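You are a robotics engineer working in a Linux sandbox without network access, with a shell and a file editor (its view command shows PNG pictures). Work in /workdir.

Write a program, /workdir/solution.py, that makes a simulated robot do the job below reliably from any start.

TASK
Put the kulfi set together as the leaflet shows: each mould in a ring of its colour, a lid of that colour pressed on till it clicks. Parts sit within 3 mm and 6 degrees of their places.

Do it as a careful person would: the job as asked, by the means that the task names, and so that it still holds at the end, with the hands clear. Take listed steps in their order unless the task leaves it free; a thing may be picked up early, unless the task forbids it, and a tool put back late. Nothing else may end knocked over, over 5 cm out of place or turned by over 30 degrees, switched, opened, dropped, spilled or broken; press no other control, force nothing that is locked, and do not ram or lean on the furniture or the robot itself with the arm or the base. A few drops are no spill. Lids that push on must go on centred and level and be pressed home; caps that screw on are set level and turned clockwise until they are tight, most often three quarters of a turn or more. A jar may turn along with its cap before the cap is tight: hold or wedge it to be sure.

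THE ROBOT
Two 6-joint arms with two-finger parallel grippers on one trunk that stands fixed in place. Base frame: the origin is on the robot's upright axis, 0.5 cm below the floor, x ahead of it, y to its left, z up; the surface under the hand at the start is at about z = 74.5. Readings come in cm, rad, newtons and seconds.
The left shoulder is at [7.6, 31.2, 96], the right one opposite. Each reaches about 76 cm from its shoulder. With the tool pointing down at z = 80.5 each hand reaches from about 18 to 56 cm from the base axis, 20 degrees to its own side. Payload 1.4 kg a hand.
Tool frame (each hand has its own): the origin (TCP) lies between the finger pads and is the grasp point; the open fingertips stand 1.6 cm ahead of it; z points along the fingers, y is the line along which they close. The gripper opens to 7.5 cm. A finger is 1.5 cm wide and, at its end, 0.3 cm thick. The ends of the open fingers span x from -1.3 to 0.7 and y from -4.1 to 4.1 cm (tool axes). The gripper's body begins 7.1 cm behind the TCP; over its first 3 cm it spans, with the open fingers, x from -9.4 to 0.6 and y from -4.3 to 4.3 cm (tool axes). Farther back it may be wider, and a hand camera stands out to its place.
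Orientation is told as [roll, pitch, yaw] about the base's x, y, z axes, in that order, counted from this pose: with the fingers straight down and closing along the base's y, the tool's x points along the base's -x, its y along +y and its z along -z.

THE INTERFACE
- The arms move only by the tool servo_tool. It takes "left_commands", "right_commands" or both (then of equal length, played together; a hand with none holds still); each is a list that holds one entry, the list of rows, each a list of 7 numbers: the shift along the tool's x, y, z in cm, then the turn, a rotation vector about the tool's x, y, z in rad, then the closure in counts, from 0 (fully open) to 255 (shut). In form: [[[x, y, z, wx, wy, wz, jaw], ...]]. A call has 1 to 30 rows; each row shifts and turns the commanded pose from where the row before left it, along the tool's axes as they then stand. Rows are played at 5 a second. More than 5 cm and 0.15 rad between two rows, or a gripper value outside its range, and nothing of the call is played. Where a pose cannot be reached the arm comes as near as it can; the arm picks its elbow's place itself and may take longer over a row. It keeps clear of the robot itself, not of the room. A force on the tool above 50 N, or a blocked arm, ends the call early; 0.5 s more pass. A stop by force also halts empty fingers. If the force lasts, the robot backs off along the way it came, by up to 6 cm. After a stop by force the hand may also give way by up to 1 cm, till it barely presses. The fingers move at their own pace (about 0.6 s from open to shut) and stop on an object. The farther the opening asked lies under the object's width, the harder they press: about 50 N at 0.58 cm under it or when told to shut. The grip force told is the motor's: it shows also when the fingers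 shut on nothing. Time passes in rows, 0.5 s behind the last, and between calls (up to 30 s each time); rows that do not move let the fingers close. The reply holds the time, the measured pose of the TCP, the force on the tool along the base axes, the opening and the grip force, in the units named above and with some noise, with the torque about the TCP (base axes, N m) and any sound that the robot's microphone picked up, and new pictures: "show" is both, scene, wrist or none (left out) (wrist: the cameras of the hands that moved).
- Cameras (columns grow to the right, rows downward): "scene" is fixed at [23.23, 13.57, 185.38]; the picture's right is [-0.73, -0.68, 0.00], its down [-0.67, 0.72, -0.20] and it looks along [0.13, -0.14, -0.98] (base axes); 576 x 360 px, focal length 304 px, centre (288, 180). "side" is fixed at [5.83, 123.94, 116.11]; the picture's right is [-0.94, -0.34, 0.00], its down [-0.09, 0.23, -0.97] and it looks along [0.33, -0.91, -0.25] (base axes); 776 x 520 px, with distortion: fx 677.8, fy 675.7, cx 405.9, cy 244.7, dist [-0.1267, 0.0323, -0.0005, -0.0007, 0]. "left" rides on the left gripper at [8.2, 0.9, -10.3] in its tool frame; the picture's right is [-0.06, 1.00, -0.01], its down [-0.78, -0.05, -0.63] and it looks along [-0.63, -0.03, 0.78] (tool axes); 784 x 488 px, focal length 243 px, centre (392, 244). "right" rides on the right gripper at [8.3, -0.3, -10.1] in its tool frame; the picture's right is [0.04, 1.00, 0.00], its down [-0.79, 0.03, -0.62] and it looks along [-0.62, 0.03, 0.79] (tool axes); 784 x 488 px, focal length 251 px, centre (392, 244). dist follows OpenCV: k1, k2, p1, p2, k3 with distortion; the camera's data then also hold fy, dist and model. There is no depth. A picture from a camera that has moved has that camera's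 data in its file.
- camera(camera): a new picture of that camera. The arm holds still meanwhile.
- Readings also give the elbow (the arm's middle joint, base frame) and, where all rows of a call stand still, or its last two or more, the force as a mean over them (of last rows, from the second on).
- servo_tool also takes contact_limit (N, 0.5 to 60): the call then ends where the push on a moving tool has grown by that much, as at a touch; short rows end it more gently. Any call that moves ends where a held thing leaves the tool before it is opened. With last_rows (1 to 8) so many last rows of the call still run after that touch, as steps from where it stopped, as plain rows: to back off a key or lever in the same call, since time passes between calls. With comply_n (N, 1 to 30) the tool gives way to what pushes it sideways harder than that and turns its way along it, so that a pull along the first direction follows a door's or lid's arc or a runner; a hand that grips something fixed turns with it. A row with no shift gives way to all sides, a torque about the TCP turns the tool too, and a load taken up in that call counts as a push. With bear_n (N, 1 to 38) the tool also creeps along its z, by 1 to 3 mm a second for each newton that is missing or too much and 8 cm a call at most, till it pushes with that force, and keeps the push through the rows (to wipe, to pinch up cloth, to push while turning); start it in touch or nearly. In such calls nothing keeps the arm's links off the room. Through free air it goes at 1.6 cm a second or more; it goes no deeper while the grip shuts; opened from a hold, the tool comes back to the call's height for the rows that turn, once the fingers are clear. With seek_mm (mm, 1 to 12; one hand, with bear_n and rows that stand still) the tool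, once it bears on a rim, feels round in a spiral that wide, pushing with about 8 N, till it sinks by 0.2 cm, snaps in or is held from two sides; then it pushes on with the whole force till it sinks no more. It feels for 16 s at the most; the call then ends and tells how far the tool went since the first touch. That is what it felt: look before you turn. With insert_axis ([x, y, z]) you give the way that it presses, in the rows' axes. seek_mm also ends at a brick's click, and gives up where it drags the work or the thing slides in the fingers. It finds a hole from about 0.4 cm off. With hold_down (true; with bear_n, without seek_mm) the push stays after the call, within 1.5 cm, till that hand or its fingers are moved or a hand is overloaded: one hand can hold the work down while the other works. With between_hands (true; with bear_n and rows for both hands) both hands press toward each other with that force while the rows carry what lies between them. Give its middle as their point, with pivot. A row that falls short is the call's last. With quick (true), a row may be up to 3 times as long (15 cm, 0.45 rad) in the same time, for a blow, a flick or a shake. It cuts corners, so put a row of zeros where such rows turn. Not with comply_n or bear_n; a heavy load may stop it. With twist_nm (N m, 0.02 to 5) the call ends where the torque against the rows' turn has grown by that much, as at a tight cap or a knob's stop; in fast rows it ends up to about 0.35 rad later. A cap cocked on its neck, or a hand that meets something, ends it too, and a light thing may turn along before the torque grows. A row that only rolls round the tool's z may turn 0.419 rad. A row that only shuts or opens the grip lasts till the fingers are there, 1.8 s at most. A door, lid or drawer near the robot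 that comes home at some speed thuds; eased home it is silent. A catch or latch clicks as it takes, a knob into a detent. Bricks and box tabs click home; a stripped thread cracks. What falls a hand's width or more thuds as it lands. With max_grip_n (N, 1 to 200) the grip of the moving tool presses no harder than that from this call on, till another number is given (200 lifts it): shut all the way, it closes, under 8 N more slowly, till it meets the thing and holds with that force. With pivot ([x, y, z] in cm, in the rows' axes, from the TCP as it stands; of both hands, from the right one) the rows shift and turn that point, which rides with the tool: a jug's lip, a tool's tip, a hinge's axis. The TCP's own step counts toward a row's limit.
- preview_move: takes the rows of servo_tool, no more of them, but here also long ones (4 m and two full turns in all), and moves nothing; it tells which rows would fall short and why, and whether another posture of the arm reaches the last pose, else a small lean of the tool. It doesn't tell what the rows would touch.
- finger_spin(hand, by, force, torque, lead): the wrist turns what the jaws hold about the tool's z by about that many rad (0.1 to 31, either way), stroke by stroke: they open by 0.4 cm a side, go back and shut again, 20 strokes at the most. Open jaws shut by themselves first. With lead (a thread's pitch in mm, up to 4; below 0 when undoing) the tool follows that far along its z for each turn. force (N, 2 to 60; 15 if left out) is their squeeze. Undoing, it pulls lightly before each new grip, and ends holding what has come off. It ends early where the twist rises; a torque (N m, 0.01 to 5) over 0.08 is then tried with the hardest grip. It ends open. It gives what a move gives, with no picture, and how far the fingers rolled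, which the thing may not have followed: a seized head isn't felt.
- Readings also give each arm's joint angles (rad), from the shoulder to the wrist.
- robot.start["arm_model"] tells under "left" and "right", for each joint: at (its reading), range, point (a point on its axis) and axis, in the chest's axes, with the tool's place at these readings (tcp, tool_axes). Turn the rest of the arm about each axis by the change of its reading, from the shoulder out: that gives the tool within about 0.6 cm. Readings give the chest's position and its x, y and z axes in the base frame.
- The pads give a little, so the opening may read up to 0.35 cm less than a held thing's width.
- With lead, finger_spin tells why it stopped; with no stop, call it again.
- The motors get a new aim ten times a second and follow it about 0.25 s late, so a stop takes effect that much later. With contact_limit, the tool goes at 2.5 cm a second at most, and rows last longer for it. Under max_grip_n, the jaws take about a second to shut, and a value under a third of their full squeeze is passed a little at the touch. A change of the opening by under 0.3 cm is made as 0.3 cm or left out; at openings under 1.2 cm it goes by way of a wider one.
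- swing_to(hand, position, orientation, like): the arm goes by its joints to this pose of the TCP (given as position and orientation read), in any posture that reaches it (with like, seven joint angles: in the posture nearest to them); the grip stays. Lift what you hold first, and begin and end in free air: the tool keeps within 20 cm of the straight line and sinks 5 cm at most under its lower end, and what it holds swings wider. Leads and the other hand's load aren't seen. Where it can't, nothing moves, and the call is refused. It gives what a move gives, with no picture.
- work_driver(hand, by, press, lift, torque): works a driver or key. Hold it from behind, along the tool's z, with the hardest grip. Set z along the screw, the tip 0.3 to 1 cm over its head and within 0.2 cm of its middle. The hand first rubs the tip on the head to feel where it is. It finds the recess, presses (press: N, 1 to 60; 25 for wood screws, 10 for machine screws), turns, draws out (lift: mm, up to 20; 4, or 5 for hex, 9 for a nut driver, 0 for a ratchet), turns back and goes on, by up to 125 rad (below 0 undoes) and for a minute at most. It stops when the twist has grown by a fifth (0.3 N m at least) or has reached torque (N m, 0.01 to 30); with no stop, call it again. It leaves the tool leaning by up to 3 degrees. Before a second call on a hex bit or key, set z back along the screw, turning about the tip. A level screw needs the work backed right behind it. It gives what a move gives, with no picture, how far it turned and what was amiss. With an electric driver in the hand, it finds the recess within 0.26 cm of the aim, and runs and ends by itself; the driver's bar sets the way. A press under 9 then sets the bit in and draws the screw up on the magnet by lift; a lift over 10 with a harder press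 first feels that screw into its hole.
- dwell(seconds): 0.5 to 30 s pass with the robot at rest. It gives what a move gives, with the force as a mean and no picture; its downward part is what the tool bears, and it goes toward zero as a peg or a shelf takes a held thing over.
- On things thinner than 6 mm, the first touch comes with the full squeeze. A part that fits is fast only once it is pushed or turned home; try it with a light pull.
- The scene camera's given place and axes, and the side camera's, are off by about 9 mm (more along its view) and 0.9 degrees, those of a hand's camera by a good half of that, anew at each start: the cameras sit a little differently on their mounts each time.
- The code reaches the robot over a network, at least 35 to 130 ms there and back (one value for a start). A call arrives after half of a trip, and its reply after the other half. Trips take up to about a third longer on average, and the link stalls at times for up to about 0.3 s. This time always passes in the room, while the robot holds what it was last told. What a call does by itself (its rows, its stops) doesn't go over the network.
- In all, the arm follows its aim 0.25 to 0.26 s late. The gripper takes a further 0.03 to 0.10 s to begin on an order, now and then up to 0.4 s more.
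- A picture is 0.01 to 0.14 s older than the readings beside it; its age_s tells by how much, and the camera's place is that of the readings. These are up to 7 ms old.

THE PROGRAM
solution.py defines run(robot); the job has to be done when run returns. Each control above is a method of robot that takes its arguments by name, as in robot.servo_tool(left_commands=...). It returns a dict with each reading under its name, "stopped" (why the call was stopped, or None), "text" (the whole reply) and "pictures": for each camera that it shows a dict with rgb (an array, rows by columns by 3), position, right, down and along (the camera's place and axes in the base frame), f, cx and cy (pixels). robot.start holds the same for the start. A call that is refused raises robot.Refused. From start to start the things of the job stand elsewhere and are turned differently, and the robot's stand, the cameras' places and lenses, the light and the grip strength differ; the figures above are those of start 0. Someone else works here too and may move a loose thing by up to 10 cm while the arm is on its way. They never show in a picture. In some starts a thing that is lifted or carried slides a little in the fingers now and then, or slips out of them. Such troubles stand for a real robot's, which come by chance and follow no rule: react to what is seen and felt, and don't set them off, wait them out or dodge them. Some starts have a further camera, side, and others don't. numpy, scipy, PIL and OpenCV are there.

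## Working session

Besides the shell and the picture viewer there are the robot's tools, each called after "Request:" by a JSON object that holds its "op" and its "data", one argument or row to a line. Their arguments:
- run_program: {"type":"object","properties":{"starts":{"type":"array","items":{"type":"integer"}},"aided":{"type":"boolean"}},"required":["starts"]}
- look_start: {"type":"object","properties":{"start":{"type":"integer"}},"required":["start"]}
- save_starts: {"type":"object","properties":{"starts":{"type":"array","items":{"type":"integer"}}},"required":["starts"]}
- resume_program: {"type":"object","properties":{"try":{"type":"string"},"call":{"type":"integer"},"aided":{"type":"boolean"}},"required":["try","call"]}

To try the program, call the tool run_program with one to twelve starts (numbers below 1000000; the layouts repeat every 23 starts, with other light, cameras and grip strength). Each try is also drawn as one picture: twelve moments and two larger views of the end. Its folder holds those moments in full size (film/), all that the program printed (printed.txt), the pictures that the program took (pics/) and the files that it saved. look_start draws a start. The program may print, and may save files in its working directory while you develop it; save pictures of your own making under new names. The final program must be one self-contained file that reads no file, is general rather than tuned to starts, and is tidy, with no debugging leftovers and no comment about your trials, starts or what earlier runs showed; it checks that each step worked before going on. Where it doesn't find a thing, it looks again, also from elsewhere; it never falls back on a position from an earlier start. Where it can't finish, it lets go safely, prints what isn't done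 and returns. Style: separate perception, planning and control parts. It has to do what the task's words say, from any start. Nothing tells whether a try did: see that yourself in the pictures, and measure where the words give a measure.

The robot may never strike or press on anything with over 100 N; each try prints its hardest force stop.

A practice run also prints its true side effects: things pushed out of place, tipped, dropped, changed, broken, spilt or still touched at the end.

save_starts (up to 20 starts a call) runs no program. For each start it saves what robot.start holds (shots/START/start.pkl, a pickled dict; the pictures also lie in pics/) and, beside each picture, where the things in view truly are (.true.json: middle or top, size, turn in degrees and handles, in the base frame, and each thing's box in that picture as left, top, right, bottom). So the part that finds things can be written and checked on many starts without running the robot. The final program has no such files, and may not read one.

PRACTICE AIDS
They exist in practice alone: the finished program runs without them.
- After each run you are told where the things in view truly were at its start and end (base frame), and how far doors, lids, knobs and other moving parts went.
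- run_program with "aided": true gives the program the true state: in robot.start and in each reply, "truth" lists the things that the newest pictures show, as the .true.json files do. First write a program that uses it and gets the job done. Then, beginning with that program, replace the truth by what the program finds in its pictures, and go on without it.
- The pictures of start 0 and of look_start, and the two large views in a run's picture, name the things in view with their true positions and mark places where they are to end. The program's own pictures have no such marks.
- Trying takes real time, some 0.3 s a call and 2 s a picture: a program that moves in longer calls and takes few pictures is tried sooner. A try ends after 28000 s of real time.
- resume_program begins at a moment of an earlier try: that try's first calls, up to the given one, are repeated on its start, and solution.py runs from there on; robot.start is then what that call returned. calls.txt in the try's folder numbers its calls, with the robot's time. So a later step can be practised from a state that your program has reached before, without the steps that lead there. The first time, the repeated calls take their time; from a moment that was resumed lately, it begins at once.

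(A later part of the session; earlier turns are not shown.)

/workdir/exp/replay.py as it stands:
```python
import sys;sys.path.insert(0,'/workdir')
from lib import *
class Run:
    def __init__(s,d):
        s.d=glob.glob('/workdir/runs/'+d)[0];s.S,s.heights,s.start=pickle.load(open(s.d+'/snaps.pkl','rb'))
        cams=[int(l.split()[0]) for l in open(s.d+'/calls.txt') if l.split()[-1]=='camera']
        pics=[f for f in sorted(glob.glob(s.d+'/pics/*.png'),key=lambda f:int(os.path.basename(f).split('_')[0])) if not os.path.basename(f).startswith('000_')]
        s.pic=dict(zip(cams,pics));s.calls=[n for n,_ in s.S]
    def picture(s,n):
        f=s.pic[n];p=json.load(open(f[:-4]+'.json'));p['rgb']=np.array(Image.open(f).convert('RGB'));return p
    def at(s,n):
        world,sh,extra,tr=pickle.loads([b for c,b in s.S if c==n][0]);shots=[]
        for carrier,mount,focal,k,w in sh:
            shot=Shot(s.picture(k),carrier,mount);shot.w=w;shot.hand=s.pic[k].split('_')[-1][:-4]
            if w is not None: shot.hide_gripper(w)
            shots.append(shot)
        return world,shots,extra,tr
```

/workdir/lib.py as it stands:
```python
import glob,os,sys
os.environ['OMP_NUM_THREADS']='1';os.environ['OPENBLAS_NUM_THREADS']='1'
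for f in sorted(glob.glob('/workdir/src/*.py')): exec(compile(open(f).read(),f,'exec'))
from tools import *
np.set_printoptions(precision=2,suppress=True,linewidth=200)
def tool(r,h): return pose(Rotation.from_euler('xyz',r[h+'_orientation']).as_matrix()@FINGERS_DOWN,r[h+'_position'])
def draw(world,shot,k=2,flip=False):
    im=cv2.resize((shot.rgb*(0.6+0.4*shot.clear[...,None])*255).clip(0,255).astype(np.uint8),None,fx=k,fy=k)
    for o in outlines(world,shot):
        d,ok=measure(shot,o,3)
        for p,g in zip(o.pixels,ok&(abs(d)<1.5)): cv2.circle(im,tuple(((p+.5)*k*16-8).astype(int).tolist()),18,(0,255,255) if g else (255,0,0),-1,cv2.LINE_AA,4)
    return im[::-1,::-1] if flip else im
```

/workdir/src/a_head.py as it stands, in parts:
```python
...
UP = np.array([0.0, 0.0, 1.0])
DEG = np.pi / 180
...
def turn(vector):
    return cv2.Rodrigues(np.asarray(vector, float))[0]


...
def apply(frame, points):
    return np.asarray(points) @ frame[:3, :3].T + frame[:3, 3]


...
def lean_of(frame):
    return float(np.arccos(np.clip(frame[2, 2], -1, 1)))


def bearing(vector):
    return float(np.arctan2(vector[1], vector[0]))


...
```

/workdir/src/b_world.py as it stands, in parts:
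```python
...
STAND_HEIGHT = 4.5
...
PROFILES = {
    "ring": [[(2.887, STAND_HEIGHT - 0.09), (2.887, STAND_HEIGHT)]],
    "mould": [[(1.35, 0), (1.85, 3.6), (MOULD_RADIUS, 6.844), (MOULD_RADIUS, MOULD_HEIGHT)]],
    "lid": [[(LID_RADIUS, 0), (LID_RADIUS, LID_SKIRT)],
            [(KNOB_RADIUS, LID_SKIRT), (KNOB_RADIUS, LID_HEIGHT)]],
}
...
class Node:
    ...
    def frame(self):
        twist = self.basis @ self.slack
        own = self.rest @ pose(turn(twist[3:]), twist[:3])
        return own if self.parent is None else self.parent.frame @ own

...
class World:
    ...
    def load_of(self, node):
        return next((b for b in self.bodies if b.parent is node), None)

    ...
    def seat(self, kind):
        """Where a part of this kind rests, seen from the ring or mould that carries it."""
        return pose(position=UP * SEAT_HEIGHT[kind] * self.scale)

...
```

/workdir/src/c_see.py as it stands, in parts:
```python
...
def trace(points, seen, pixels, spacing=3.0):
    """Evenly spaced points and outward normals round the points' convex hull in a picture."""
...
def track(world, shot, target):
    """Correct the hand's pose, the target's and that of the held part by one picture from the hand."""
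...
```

View /workdir/v/a.png

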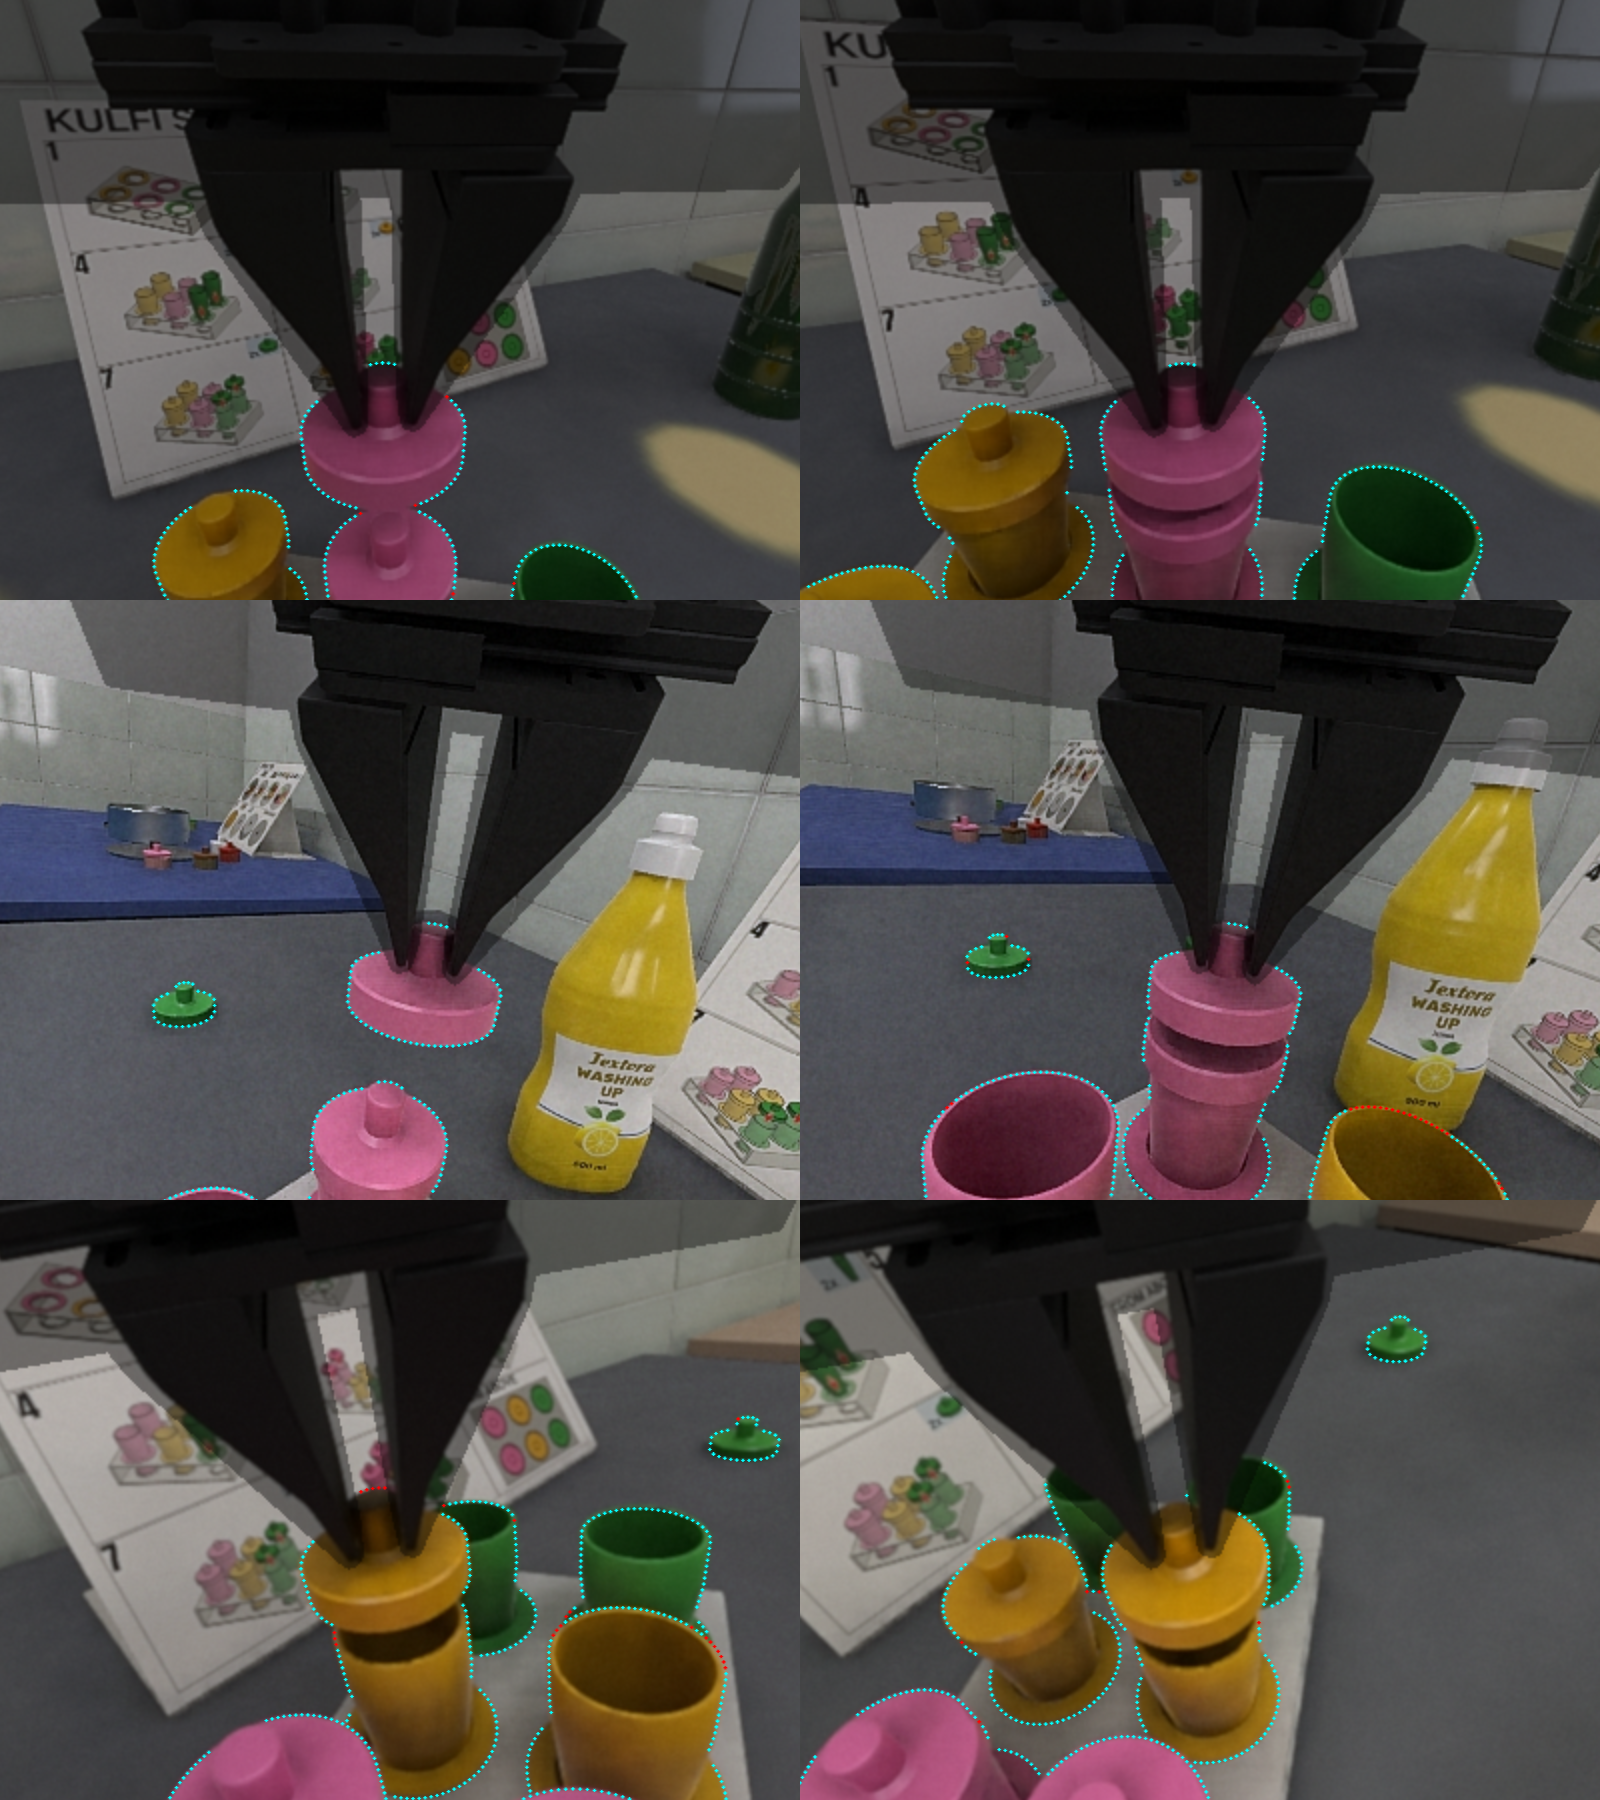

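```bash
cd /workdir && for s in 2 4 5 8 15 21; do echo == $s; grep -E 'snap|press' runs/013_start$s/trace.txt | grep -v '!!' | cut -c1-130; done; grep -B22 'press 36 False' runs/013_start15/trace.txt | head -24| cut -c1-130;  grep -B22 'press 36 False' runs/013_start21/trace.txt | head -24| cut -c1-130
```

```text
== 2
 363       mv l 2 [41.32 19.88 86.51] lag [ 3.51 -1.11  3.07] F [-1  0 13] w 1.46  snap 
 364     press 36 True
 408       mv l 2 [35.69 15.28 86.71] lag [ 1.68 -0.98  2.68] F [-3  1 14] w 1.43  snap 
 409     press 36 True
 459       mv l 2 [45.34 14.57 85.93] lag [ 5.25 -1.9   6.1 ] F [-2  2 21] w 1.43  snap 
 460     press 36 True
 509       mv r 2 [40.13  9.4  86.82] lag [3.47 4.04 7.71] F [-2  0 18] w 1.43  snap 
 510     press 36 True
 559       mv l 2 [50.61  9.22 86.36] lag [ 4.49 -2.62  7.72] F [-4  2 20] w 1.43  snap 
 560     press 36 True
 608       mv r 2 [45.12  3.93 86.73] lag [3.38 2.81 7.26] F [-3 -2 18] w 1.46  snap 
 609     press 36 True
== 4
 351       mv l 2 [55.33 18.67 85.59] lag [ 0.9  -0.46  2.66] F [-2  0  7] w 1.35  snap 
 352     press 36 True
 399       mv r 2 [47.92 17.57 86.14] lag [1.69 1.78 3.9 ] F [-1 -1  2] w 1.33  snap 
 400     press 36 True
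 446       mv l 2 [56.41 11.99 85.31] lag [ 1.96 -0.93  3.61] F [-1  0  8] w 1.33  snap 
 447     press 36 True
 496       mv l 2 [50.54 10.87 85.37] lag [ 3.09 -1.66  4.65] F [-2 -1 12] w 1.31  snap 
 497     press 36 True
 541       mv l 2 [57.78  5.38 85.44] lag [ 1.79 -0.95  3.38] F [-4  2  6] w 1.31  snap 
 542     press 36 True
 585       mv r 2 [50.95  4.56 85.81] lag [1.98 1.41 4.45] F [1 0 7] w 1.31  snap 
 586     press 36 True
== 5
 364       mv l 2 [46.62 21.43 86.4 ] lag [ 6.26 -1.44  5.8 ] F [-3  0 20] w 1.5  snap 
 365     press 36 True
 408       mv l 2 [38.18 20.8  86.58] lag [ 1.88 -0.48  2.48] F [-3  0 12] w 1.48  snap 
 409     press 36 True
 468       mv l 2 [47.01 13.91 85.49] lag [ 8.47 -3.28 10.06] F [-7  2 36] w 1.5  snap 
 469     press 36 True
 515       mv r 2 [40.1  11.31 85.61] lag [3.57 4.68 7.19] F [-2 -2 13] w 1.48  snap 
 516     press 36 True
 564       mv l 2 [47.99  6.73 86.8 ] lag [ 2.58 -1.43  5.11] F [ 0  0 14] w 1.5  snap 
 565     press 36 True
 610       mv r 2 [41.13  4.63 86.39] lag [0.68 0.65 2.32] F [1 1 9] w 1.5  snap 
 611     press 36 True
== 8
 354       mv l 2 [48.76 14.41 84.79] lag [ 2.75 -1.22  5.97] F [-3  0 21] w 1.33  snap 
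 355     press 36 True
 405       mv r 2 [43.19  9.45 85.04] lag [ 5.2   5.7  10.46] F [-2 -2 25] w 1.28  snap 
 406     press 36 True
 485       mv l 2 [52.39  9.   84.19] lag [ 5.03 -2.06  7.65] F [-2  2 22] w 1.33  snap 
 486     press 36 True
== 15
 400       mv l 2 [56.53 13.05 84.86] lag [ 6.67 -2.43  9.47] F [-3  1 22] w 1.37  snap 
 401     press 36 True
 458       mv r 2 [50.69 16.09 84.06] lag [ 7.17  7.05 14.74] F [-6 -4 24] w 1.37  snap 
 459     press 36 True
 532     press 36 False
 669       mv l 1 [54.22  7.16 86.5 ] lag [3.36 2.05 7.27] F [-1  4 19] w 1.35  snap 
 980     press 36 False
1044       mv l 2 [50.8   1.21 84.84] lag [ 4.   -3.13  7.02] F [-4  2 21] w 1.35  snap 
1045     press 36 True
1100       mv l 2 [45.01  4.7  84.7 ] lag [ 4.04 -3.04  5.83] F [-2  1 23] w 1.35  snap 
1101     press 36 True
== 21
 337       mv l 1 [47.27 10.99 84.91] lag [ 0.43 -0.04  1.66] F [ 1 -1  9] w 1.33  snap 
 350     press 36 False
 626       mv l 2 [40.57 10.22 84.97] lag [ 2.34 -1.39  2.83] F [ 2 -1 16] w 1.36  snap 
 627     press 36 True
 673       mv r 2 [48.12  4.02 85.57] lag [4.06 2.83 7.3 ] F [-3 -1 14] w 1.36  snap 
 674     press 36 True
 722       mv r 2 [41.4   2.96 85.59] lag [ 0.6  -0.13  1.78] F [-4 -2  7] w 1.36  snap 
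 723     press 36 True
 770       mv l 2 [49.51 -1.84 84.72] lag [ 2.12 -1.54  3.38] F [-2  1 10] w 1.33  snap 
 771     press 36 True
 817       mv l 2 [42.8  -2.86 84.4 ] lag [ 1.09 -0.79  1.37] F [-1  0  8] w 1.36  snap 
 818     press 36 True
 512       mv l 1 [53.88  6.95 86.05] lag [ 0.31 -0.5   4.15] F [-1  0 14] w 1.35   
 513       mv l 1 [53.9   6.96 85.97] lag [ 0.39 -0.53  4.32] F [-1  0 14] w 1.35   
 514       mv l 1 [53.93  6.97 85.95] lag [ 0.49 -0.55  4.55] F [-2  0 15] w 1.35   
 515       mv l 1 [54.    6.96 85.87] lag [ 0.66 -0.59  4.72] F [ 0 -1 14] w 1.35   
 516       mv l 1 [54.    6.95 85.87] lag [ 0.79 -0.64  4.97] F [-1  0 14] w 1.35   
 517       mv l 1 [54.02  6.94 85.83] lag [ 0.95 -0.69  5.18] F [-3  1 16] w 1.35   
 518       mv l 1 [54.03  6.93 85.78] lag [ 1.1  -0.75  5.38] F [-3  0 16] w 1.35   
 519       mv l 1 [54.16  6.91 85.7 ] lag [ 1.39 -0.82  5.55] F [-2  0 17] w 1.35   
 519     glide [-0.39  0.11 -0.07  2.82  6.95  0.33]
 520       mv l 2 [54.2   6.88 85.58] lag [ 2.47 -1.33  6.79] F [-3  0 18] w 1.35   
 521       mv l 2 [54.18  6.85 85.4 ] lag [ 3.57 -1.89  7.91] F [-3  1 20] w 1.35   
 522       mv l 2 [54.15  6.87 85.27] lag [ 4.67 -2.43  9.01] F [-3  0 24] w 1.35   
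 523       mv l 2 [54.06  6.89 85.15] lag [ 5.72 -2.98 10.06] F [-4  1 24] w 1.35   
 524       mv l 2 [53.86  6.95 84.44] lag [ 6.58 -3.46 10.48] F [-5  2 25] w 1.35   
 525       mv l 2 [53.92  6.92 84.38] lag [ 7.52 -3.98 11.54] F [-2  0 30] w 1.35   
 526       mv l 2 [53.87  6.97 84.22] lag [ 8.44 -4.46 12.43] F [-6  0 32] w 1.35   
 527       mv l 2 [53.88  6.96 84.13] lag [ 9.38 -4.95 13.36] F [-7  2 35] w 1.35   
 528       mv l 2 [53.91  6.97 84.02] lag [10.37 -5.44 14.22] F [-5  0 38] w 1.35   
 529       mv l 2 [53.93  6.93 83.89] lag [11.39 -5.99 14.99] F [-8  2 40] w 1.35   
 530       mv l 2 [53.97  6.94 83.81] lag [12.47 -6.51 15.75] F [-8  2 44] w 1.35   
 531       mv l 2 [53.96  6.92 83.71] lag [13.55 -7.07 16.42] F [-7  2 46] w 1.35   
 532       mv l 8 [54.62  6.76 85.51] lag [ 1.85 -0.97  5.36] F [-4  1 16] w 1.35   
 532     press 36 False
--
 331       mv l 1 [47.18 11.03 85.42] lag [0.24 0.13 0.67] F [2 0 1] w 1.33   
 332       mv l 1 [47.22 11.01 85.23] lag [0.26 0.1  0.73] F [-1  0  2] w 1.33   
 333       mv l 1 [47.23 11.01 85.08] lag [0.27 0.09 0.83] F [0 0 2] w 1.33   
 334       mv l 1 [47.26 11.01 85.05] lag [0.31 0.07 1.05] F [-1  0  3] w 1.33   
 335       mv l 1 [47.28 10.99 85.05] lag [0.35 0.03 1.3 ] F [0 0 5] w 1.33   
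 336       mv l 1 [47.31 10.96 85.01] lag [ 0.42 -0.03  1.51] F [1 0 6] w 1.33   
 337       mv l 1 [47.27 10.99 84.91] lag [ 0.43 -0.04  1.66] F [ 1 -1  9] w 1.33  snap 
 337   !! None snap
 337     glide [-0.06  0.05 -0.05 -0.06  0.34  0.18]
 338       mv l 2 [47.24 11.03 84.88] lag [ 1.04 -0.32  2.6 ] F [ 1  0 11] w 1.33   
 339       mv l 2 [47.21 11.03 84.86] lag [ 1.64 -0.61  3.52] F [-2  1 13] w 1.33   
 340       mv l 2 [47.21 11.08 84.83] lag [ 2.25 -0.85  4.41] F [ 0  1 17] w 1.33   
 341       mv l 2 [47.18 11.05 84.78] lag [ 2.86 -1.14  5.25] F [-3  2 18] w 1.33   
 342       mv l 2 [47.17 11.07 84.75] lag [ 3.47 -1.41  6.09] F [-3  1 20] w 1.33   
 343       mv l 2 [47.21 11.08 84.74] lag [ 4.14 -1.68  6.92] F [-2  2 24] w 1.33   
 344       mv l 2 [47.09 11.13 84.45] lag [ 4.7  -1.91  7.45] F [-4  3 26] w 1.33   
 345       mv l 2 [47.07 11.11 84.23] lag [ 5.25 -2.17  8.05] F [-5  3 27] w 1.33   
 346       mv l 2 [46.97 11.17 84.14] lag [ 5.71 -2.37  8.75] F [-4  2 31] w 1.33   
 347       mv l 2 [46.99 11.17 84.11] lag [ 6.21 -2.58  9.53] F [-8  4 34] w 1.33   
 348       mv l 2 [47.02 11.14 84.12] lag [ 6.74 -2.83 10.33] F [-7  3 35] w 1.33   
 349       mv l 2 [47.03 11.13 84.1 ] lag [ 7.3  -3.09 11.07] F [-6  4 38] w 1.33   
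 350       mv l 8 [47.3  11.03 84.93] lag [ 0.46 -0.    1.68] F [0 0 7] w 1.33   
 350     press 36 False
```

```bash
cd /workdir && cat > exp/v2.py <<'E'
from replay import *
rows=[]
for d in sys.argv[1:]:
  for dd in sorted(glob.glob('/workdir/runs/'+d)):
    R=Run(os.path.basename(dd))
    for n in R.calls:
        world,sh,target,tr=pickle.loads([b for c,b in R.S if c==n][0])
        if isinstance(target,str) or target is None or not tr: continue
        load=world.load_of(sh[0][0])
        if not load or world.load_of(target): continue
        world,(shot,),target,tr=R.at(n);load=world.load_of(shot.carrier)
        track(world,shot,target)
        def near(b):
            c=[t for t in tr if t['name'].endswith(b.kind)];h=PROFILES[b.kind][-1][-1][1]*world.scale/2
            e=apply(b.frame,[0,0,h]);t=min(c,key=lambda t:np.linalg.norm(t['centre']-e));return e,np.array(t['centre']),t
        try: e,t,tt=near(load)
        except ValueError: continue
        if target.kind=='mould': e2,t2,_=near(target)
        else:
            st=[x for x in tr if 'stand' in x['name']]
            if not st: continue
            t2=np.array(st[0]['centre']);e2=world.stand.place+UP*STAND_HEIGHT*world.scale/2
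        err=(e-e2)-(t-t2);h=bearing(shot.frame[:3,2]);err=turn(-UP*h)@err
        if tt['tilt']>15: continue
        print(os.path.basename(dd),n,shot.hand[0],load,'h %.1f'%(load.place-(target.frame@world.seat(load.kind))[:3,3])[2],'tilt %.0f'%(np.arccos(-shot.carrier.frame[2,2])/DEG),err,'lean',round(lean_of(load.frame)/DEG,1),tt['tilt']) if load.kind=='lid' else 0
        rows.append((load.kind=='lid',*err))
r=np.array(rows)
for k in (0,1): print(k,r[r[:,0]==k,1:].mean(0),r[r[:,0]==k,1:].std(0))
E
cd exp && python v2.py '013*'
```

```text
013_start15 377 l yellow lid h 6.6 tilt 26 [ 0.05 -0.05 -0.12] lean 0.7 0
013_start15 386 l yellow lid h 2.5 tilt 27 [-0.1  -0.05 -0.09] lean 0.5 1
013_start15 430 r yellow lid h 7.1 tilt 47 [ 0.03  0.08 -0.05] lean 0.4 1
013_start15 440 r yellow lid h 2.5 tilt 46 [-0.16  0.04 -0.04] lean 0.6 0
013_start15 485 l pink lid h 6.8 tilt 20 [ 0.08  0.07 -0.19] lean 0.7 1
013_start15 494 l pink lid h 2.3 tilt 20 [-0.07  0.06 -0.09] lean 1.7 0
013_start15 1016 l green lid h 2.4 tilt 20 [ 0.1   0.07 -0.12] lean 8.4 7
013_start15 1026 l green lid h 2.5 tilt 28 [ 0.09  0.03 -0.06] lean 2.9 1
013_start15 1074 l green lid h 3.3 tilt 15 [-0.1  -0.05 -0.16] lean 8.7 7
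013_start15 1086 l green lid h 2.4 tilt 24 [ 0.07  0.   -0.15] lean 1.2 3
013_start2 338 l yellow lid h 5.7 tilt 19 [-0.03  0.11 -0.01] lean 1.3 0
013_start2 349 l yellow lid h 2.5 tilt 21 [-0.06 -0.01 -0.01] lean 0.4 2
013_start2 388 l yellow lid h 6.9 tilt 21 [0.07 0.06 0.09] lean 1.4 0
013_start2 397 l yellow lid h 2.4 tilt 23 [-0.03  0.11 -0.04] lean 1.0 2
013_start2 434 l pink lid h 5.7 tilt 25 [ 0.02 -0.   -0.06] lean 2.4 1
013_start2 445 l pink lid h 2.5 tilt 29 [-0.01 -0.04 -0.1 ] lean 1.2 2
013_start2 485 r pink lid h 5.6 tilt 24 [-0.04  0.05  0.03] lean 1.4 1
013_start2 494 r pink lid h 2.2 tilt 24 [-0.07  0.03 -0.02] lean 1.7 1
013_start2 536 l green lid h 6.5 tilt 20 [0.02 0.01 0.08] lean 0.4 0
013_start2 546 l green lid h 2.3 tilt 20 [-0.02  0.05 -0.08] lean 0.7 0
013_start2 585 r green lid h 6.4 tilt 20 [ 0.01 -0.04 -0.04] lean 1.1 1
013_start2 595 r green lid h 1.9 tilt 19 [-0.05 -0.06 -0.06] lean 3.3 1
013_start21 318 l pink lid h 6.5 tilt 20 [-0.15  0.04  0.05] lean 0.2 0
013_start21 327 l pink lid h 2.6 tilt 20 [-0.15 -0.04  0.08] lean 0.2 0
013_start21 604 l pink lid h 4.7 tilt 19 [-0.11  0.07  0.03] lean 1.9 2
013_start21 615 l pink lid h 2.3 tilt 22 [-0.06  0.06 -0.04] lean 1.2 1
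013_start21 653 r yellow lid h 6.4 tilt 26 [-0.14  0.03 -0.01] lean 0.8 1
013_start21 662 r yellow lid h 2.4 tilt 26 [-0.07  0.01 -0.09] lean 0.9 0
013_start21 701 r yellow lid h 5.2 tilt 18 [-0.07  0.04 -0.01] lean 1.7 2
013_start21 712 r yellow lid h 2.3 tilt 20 [-0.09 -0.08 -0.07] lean 0.7 1
013_start21 750 l green lid h 4.4 tilt 23 [-0.26  0.08  0.1 ] lean 4.3 4
013_start21 759 l green lid h 2.0 tilt 26 [-0.11  0.03 -0.03] lean 0.3 0
013_start21 799 l green lid h 5.8 tilt 40 [0.14 0.04 0.04] lean 2.5 3
013_start21 807 l green lid h 2.5 tilt 41 [0.05 0.05 0.01] lean 0.3 1
013_start4 332 l pink lid h 6.9 tilt 32 [ 0.08 -0.02  0.01] lean 0.7 0
013_start4 342 l pink lid h 2.3 tilt 33 [-0.09  0.02 -0.06] lean 1.6 1
013_start4 380 r pink lid h 6.0 tilt 41 [-0.1   0.   -0.01] lean 0.9 1
013_start4 387 r pink lid h 2.4 tilt 40 [0.06 0.03 0.01] lean 1.1 2
013_start4 428 l green lid h 6.7 tilt 31 [0.04 0.07 0.02] lean 1.0 0
013_start4 438 l green lid h 2.1 tilt 33 [-0.05 -0.06 -0.15] lean 1.9 1
013_start4 472 l green lid h 5.7 tilt 18 [ 0.02  0.03 -0.08] lean 1.9 2
013_start4 482 l green lid h 2.5 tilt 21 [-0.12 -0.   -0.1 ] lean 0.3 1
013_start4 524 l yellow lid h 6.5 tilt 31 [ 0.06  0.07 -0.06] lean 0.1 0
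013_start4 532 l yellow lid h 1.9 tilt 30 [-0.    0.1  -0.08] lean 0.8 1
013_start4 569 r yellow lid h 7.2 tilt 32 [-0.05  0.05 -0.11] lean 1.0 1
013_start4 577 r yellow lid h 2.5 tilt 31 [-0.17  0.02 -0.01] lean 1.0 1
013_start5 327 l pink lid h 6.2 tilt 21 [-0.21  0.03  0.14] lean 1.5 1
013_start5 339 l pink lid h 2.4 tilt 24 [-0.17 -0.01  0.04] lean 2.6 2
013_start5 388 l pink lid h 6.1 tilt 30 [-0.06 -0.02 -0.02] lean 1.2 1
013_start5 398 l pink lid h 2.5 tilt 33 [-0.05  0.02 -0.06] lean 1.8 1
013_start5 433 l yellow lid h 6.2 tilt 19 [0.09 0.05 0.01] lean 2.3 1
013_start5 445 l yellow lid h 2.4 tilt 23 [-0.04 -0.02 -0.07] lean 1.7 3
013_start5 495 r yellow lid h 5.9 tilt 43 [-0.01  0.02  0.01] lean 1.3 2
013_start5 505 r yellow lid h 2.6 tilt 46 [ 0.06 -0.01  0.  ] lean 1.9 1
013_start5 542 l green lid h 6.7 tilt 20 [0.02 0.03 0.06] lean 1.0 0
013_start5 552 l green lid h 2.3 tilt 21 [-0.09  0.02 -0.07] lean 0.5 0
013_start5 591 r green lid h 6.4 tilt 20 [ 0.1   0.04 -0.07] lean 0.1 0
013_start5 601 r green lid h 2.5 tilt 20 [-0.06  0.04 -0.07] lean 2.3 0
013_start8 330 l pink lid h 6.4 tilt 20 [-0.16  0.02 -0.05] lean 0.6 1
013_start8 340 l pink lid h 2.4 tilt 21 [-0.11  0.03  0.04] lean 2.2 1
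013_start8 382 r pink lid h 6.7 tilt 26 [-0.19 -0.03 -0.01] lean 0.6 1
013_start8 391 r pink lid h 2.3 tilt 25 [-0.12  0.02 -0.01] lean 0.3 1
013_start8 433 l yellow lid h 5.4 tilt 24 [-0.04  0.03 -0.03] lean 2.9 1
013_start8 445 l yellow lid h 2.5 tilt 29 [-0.06 -0.05 -0.11] lean 3.0 3
013_start8 462 l yellow lid h 6.4 tilt 25 [-0.01  0.02  0.02] lean 2.1 2
013_start8 473 l yellow lid h 2.3 tilt 28 [ 0.06  0.02 -0.09] lean 2.4 2
013_start8 512 l yellow lid h 6.4 tilt 15 [-0.18 -0.11 -0.01] lean 2.2 1
013_start8 521 l yellow lid h 2.4 tilt 13 [-0.24 -0.11  0.1 ] lean 1.6 1
0 [ 0.07 -0.   -0.15] [0.14 0.07 0.1 ]
1 [-0.04  0.02 -0.03] [0.09 0.05 0.07]
```

```bash
cd /workdir && grep -A3 -B1 'stopped in' runs/013_start15/trace.txt | grep ' mv ' | cut -c1-140; awk '$1>=1010 && $1<=1020' runs/013_start15/trace.txt | cut -c1-150
cat > exp/t1.py <<'E'
import re,glob,sys,numpy as np
sys.path.insert(0,'/workdir')
from tools import *
def vecs(l): return [np.array(x.split(),float) for x in re.findall(r'\[([^\]]*)\]',l)]
free=[];ends=[]
for f in sorted(glob.glob('/workdir/runs/013*/trace.txt')):
    L=open(f).read().split('\n');cur=[];F=[]
    for i,l in enumerate(L):
        if 'stopped' in l: break
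        w=l.split()
        if len(w)>3 and w[1]=='mv' and w[3]=='1': cur.append(vecs(l))
        elif len(w)>1 and w[1]=='glide':
            if cur and 'track' in L[i+1]: F+=[(c[2][2],c[1][2]) for c in cur]
            cur=[]
        elif len(w)>1 and w[1]!='!!': cur=[]
    F=np.array(F);print(f[-18:-10],len(F),'Fz',np.percentile(F[:,0],[0,1,50,95,99,100]),'lag',np.percentile(F[:,1],[0,50,99,100]))
E
python exp/t1.py
```

```text
 687       mv l 2 [54.17  7.2  84.78] lag [14.51 -0.67 14.79] F [ 0  9 33] w 1.39   
 688       mv l 2 [55.55  7.46 86.95] lag [17.27 -1.15 17.87] F [-1  2  2] w 1.39 stopped in row 2 (left hand): the arm was blocked; the com
 689       mv l 6 [54.55  7.46 88.53] lag [-1.    0.   -3.42] F [ 0  0 -2] w 1.37   
 690       mv l 19 [ 30.94  26.26 106.79] lag [ 1.3   0.43 -0.21] F [2 0 1] w 1.37   
 737       mv l 1 [42.55 23.72 77.39] lag [-1.45 -0.27  1.5 ] F [-21   3  37] w 1.37   
 738       mv l 1 [42.75 23.77 77.97] lag [-1.3  -0.26  2.41] F [-2 -1  4] w 1.37 stopped in row 1 (left hand): the force on the tool passed
 739       mv l 6 [42.23 23.8  81.68] lag [-0.52  0.03 -1.29] F [ 0  0 -2] w 1.37   
 740       mv l 17 [ 29.9   25.92 105.92] lag [ 0.26  0.09 -1.08] F [ 1  0 -2] w 1.37   
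 768       mv l 1 [43.03 23.63 77.26] lag [ 1.52 -0.31  3.55] F [-19   2  39] w 1.35   
 769       mv l 1 [43.26 23.63 77.95] lag [ 1.69 -0.31  4.81] F [-2  0  5] w 1.35 stopped in row 1 (left hand): the force on the tool passed
 770       mv l 6 [42.77 23.67 81.51] lag [-0.49  0.04 -1.44] F [ 0  0 -2] w 1.35   
 771       mv l 15 [ 29.92  25.86 105.81] lag [ 0.28  0.03 -1.19] F [-1  0 -1] w 1.35   
 827       mv l 2 [50.79  9.22 87.07] lag [14.89 -7.94 17.14] F [-3  2  5] w 1.35 stopped in row 2 (left hand): the arm was blocked; the com
 828       mv l 6 [49.98  9.57 88.23] lag [-0.81  0.35 -3.84] F [ 0 -1 -2] w 1.35   
 829       mv l 22 [ 30.81  25.4  106.3 ] lag [ 1.17 -0.43 -0.7 ] F [0 0 0] w 1.35   
 899       mv l 1 [50.58  9.39 84.36] lag [10.16 -6.14 13.44] F [-2 -1 22] w 1.35   
 900       mv l 1 [51.33  9.16 86.71] lag [11.09 -6.46 16.04] F [-1  2  3] w 1.35 stopped in row 1 (left hand): the arm was blocked; the com
 901       mv l 6 [50.65  9.53 88.24] lag [-0.68  0.37 -3.47] F [ 1 -1 -2] w 1.35   
 902       mv l 23 [ 31.02  25.49 106.57] lag [ 1.38 -0.34 -0.43] F [ 0  0 -1] w 1.35   
1010       mv l 1 [ 45.19 -11.02  77.9 ] lag [-1.64  0.08 -1.77] F [ 1 -2  1] w 3.46   
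1011       mv l 1 [ 45.2  -11.02  77.79] lag [-1.63  0.04 -1.63] F [0 0 2] w 3.46   
1012       mv l 1 [ 45.13 -10.89  77.51] lag [-1.69  0.13 -1.66] F [0 0 1] w 3.46   
1012     glide [ 0.06 -0.06  0.07  0.95  0.15 -0.13]
1013       mv l 6 [ 45.12 -10.69  77.15] lag [-1.7   0.33 -2.02] F [-1  1  1] w 1.35   
1014       mv l 7 [ 45.37 -10.53  80.9 ] lag [-1.45  0.49 -4.27] F [-1  1 -2] w 1.35   
1015       mv l 12 [50.14  1.2  87.84] lag [-0.78  0.05 -3.59] F [-1  1 -2] w 1.35   
1016    track cam [0.2  0.03 0.33 0.03 0.53 0.1 ] tgt [51.64  1.62 74.72] 11/11 254/421 lean [ 0.   -0.6   0.53] load [0.41 0.   2.89] 28.1 32/32 tilt
1017       mv l 2 [51.41  1.12 90.87] lag [-0.5  -0.08 -3.59] F [ 6 -2  1] w 1.35   
1018       mv l 1 [51.12  1.3  89.97] lag [-0.59  0.02 -3.69] F [ 3 -2  0] w 1.35   
1019       mv l 1 [51.06  1.29 89.44] lag [-0.63  0.03 -3.59] F [ 3 -3  1] w 1.35   
1020       mv l 1 [51.04  1.35 88.94] lag [-0.65  0.1  -3.62] F [ 3 -1  0] w 1.35   
_start15 184 Fz [-1.   -1.    1.    7.   11.17 12.  ] lag [-1.77    0.47    2.5789  2.89  ]
3_start2 170 Fz [-2. -1.  1.  2.  2.  2.] lag [-1.43    0.445   1.1217  1.24  ]
_start21 148 Fz [-1. -1.  1.  2.  3.  4.] lag [-1.35    0.585   1.0912  1.15  ]
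3_start4 154 Fz [-2. -1.  1.  2.  2.  2.] lag [-1.23    0.7     1.3635  1.43  ]
3_start5 173 Fz [-1.   -0.28  1.    2.    2.    2.  ] lag [-0.85   0.7    1.444  1.56 ]
3_start8 151 Fz [-1. -1.  1.  2.  2.  3.] lag [-1.43   0.55   1.075  1.2  ]
```

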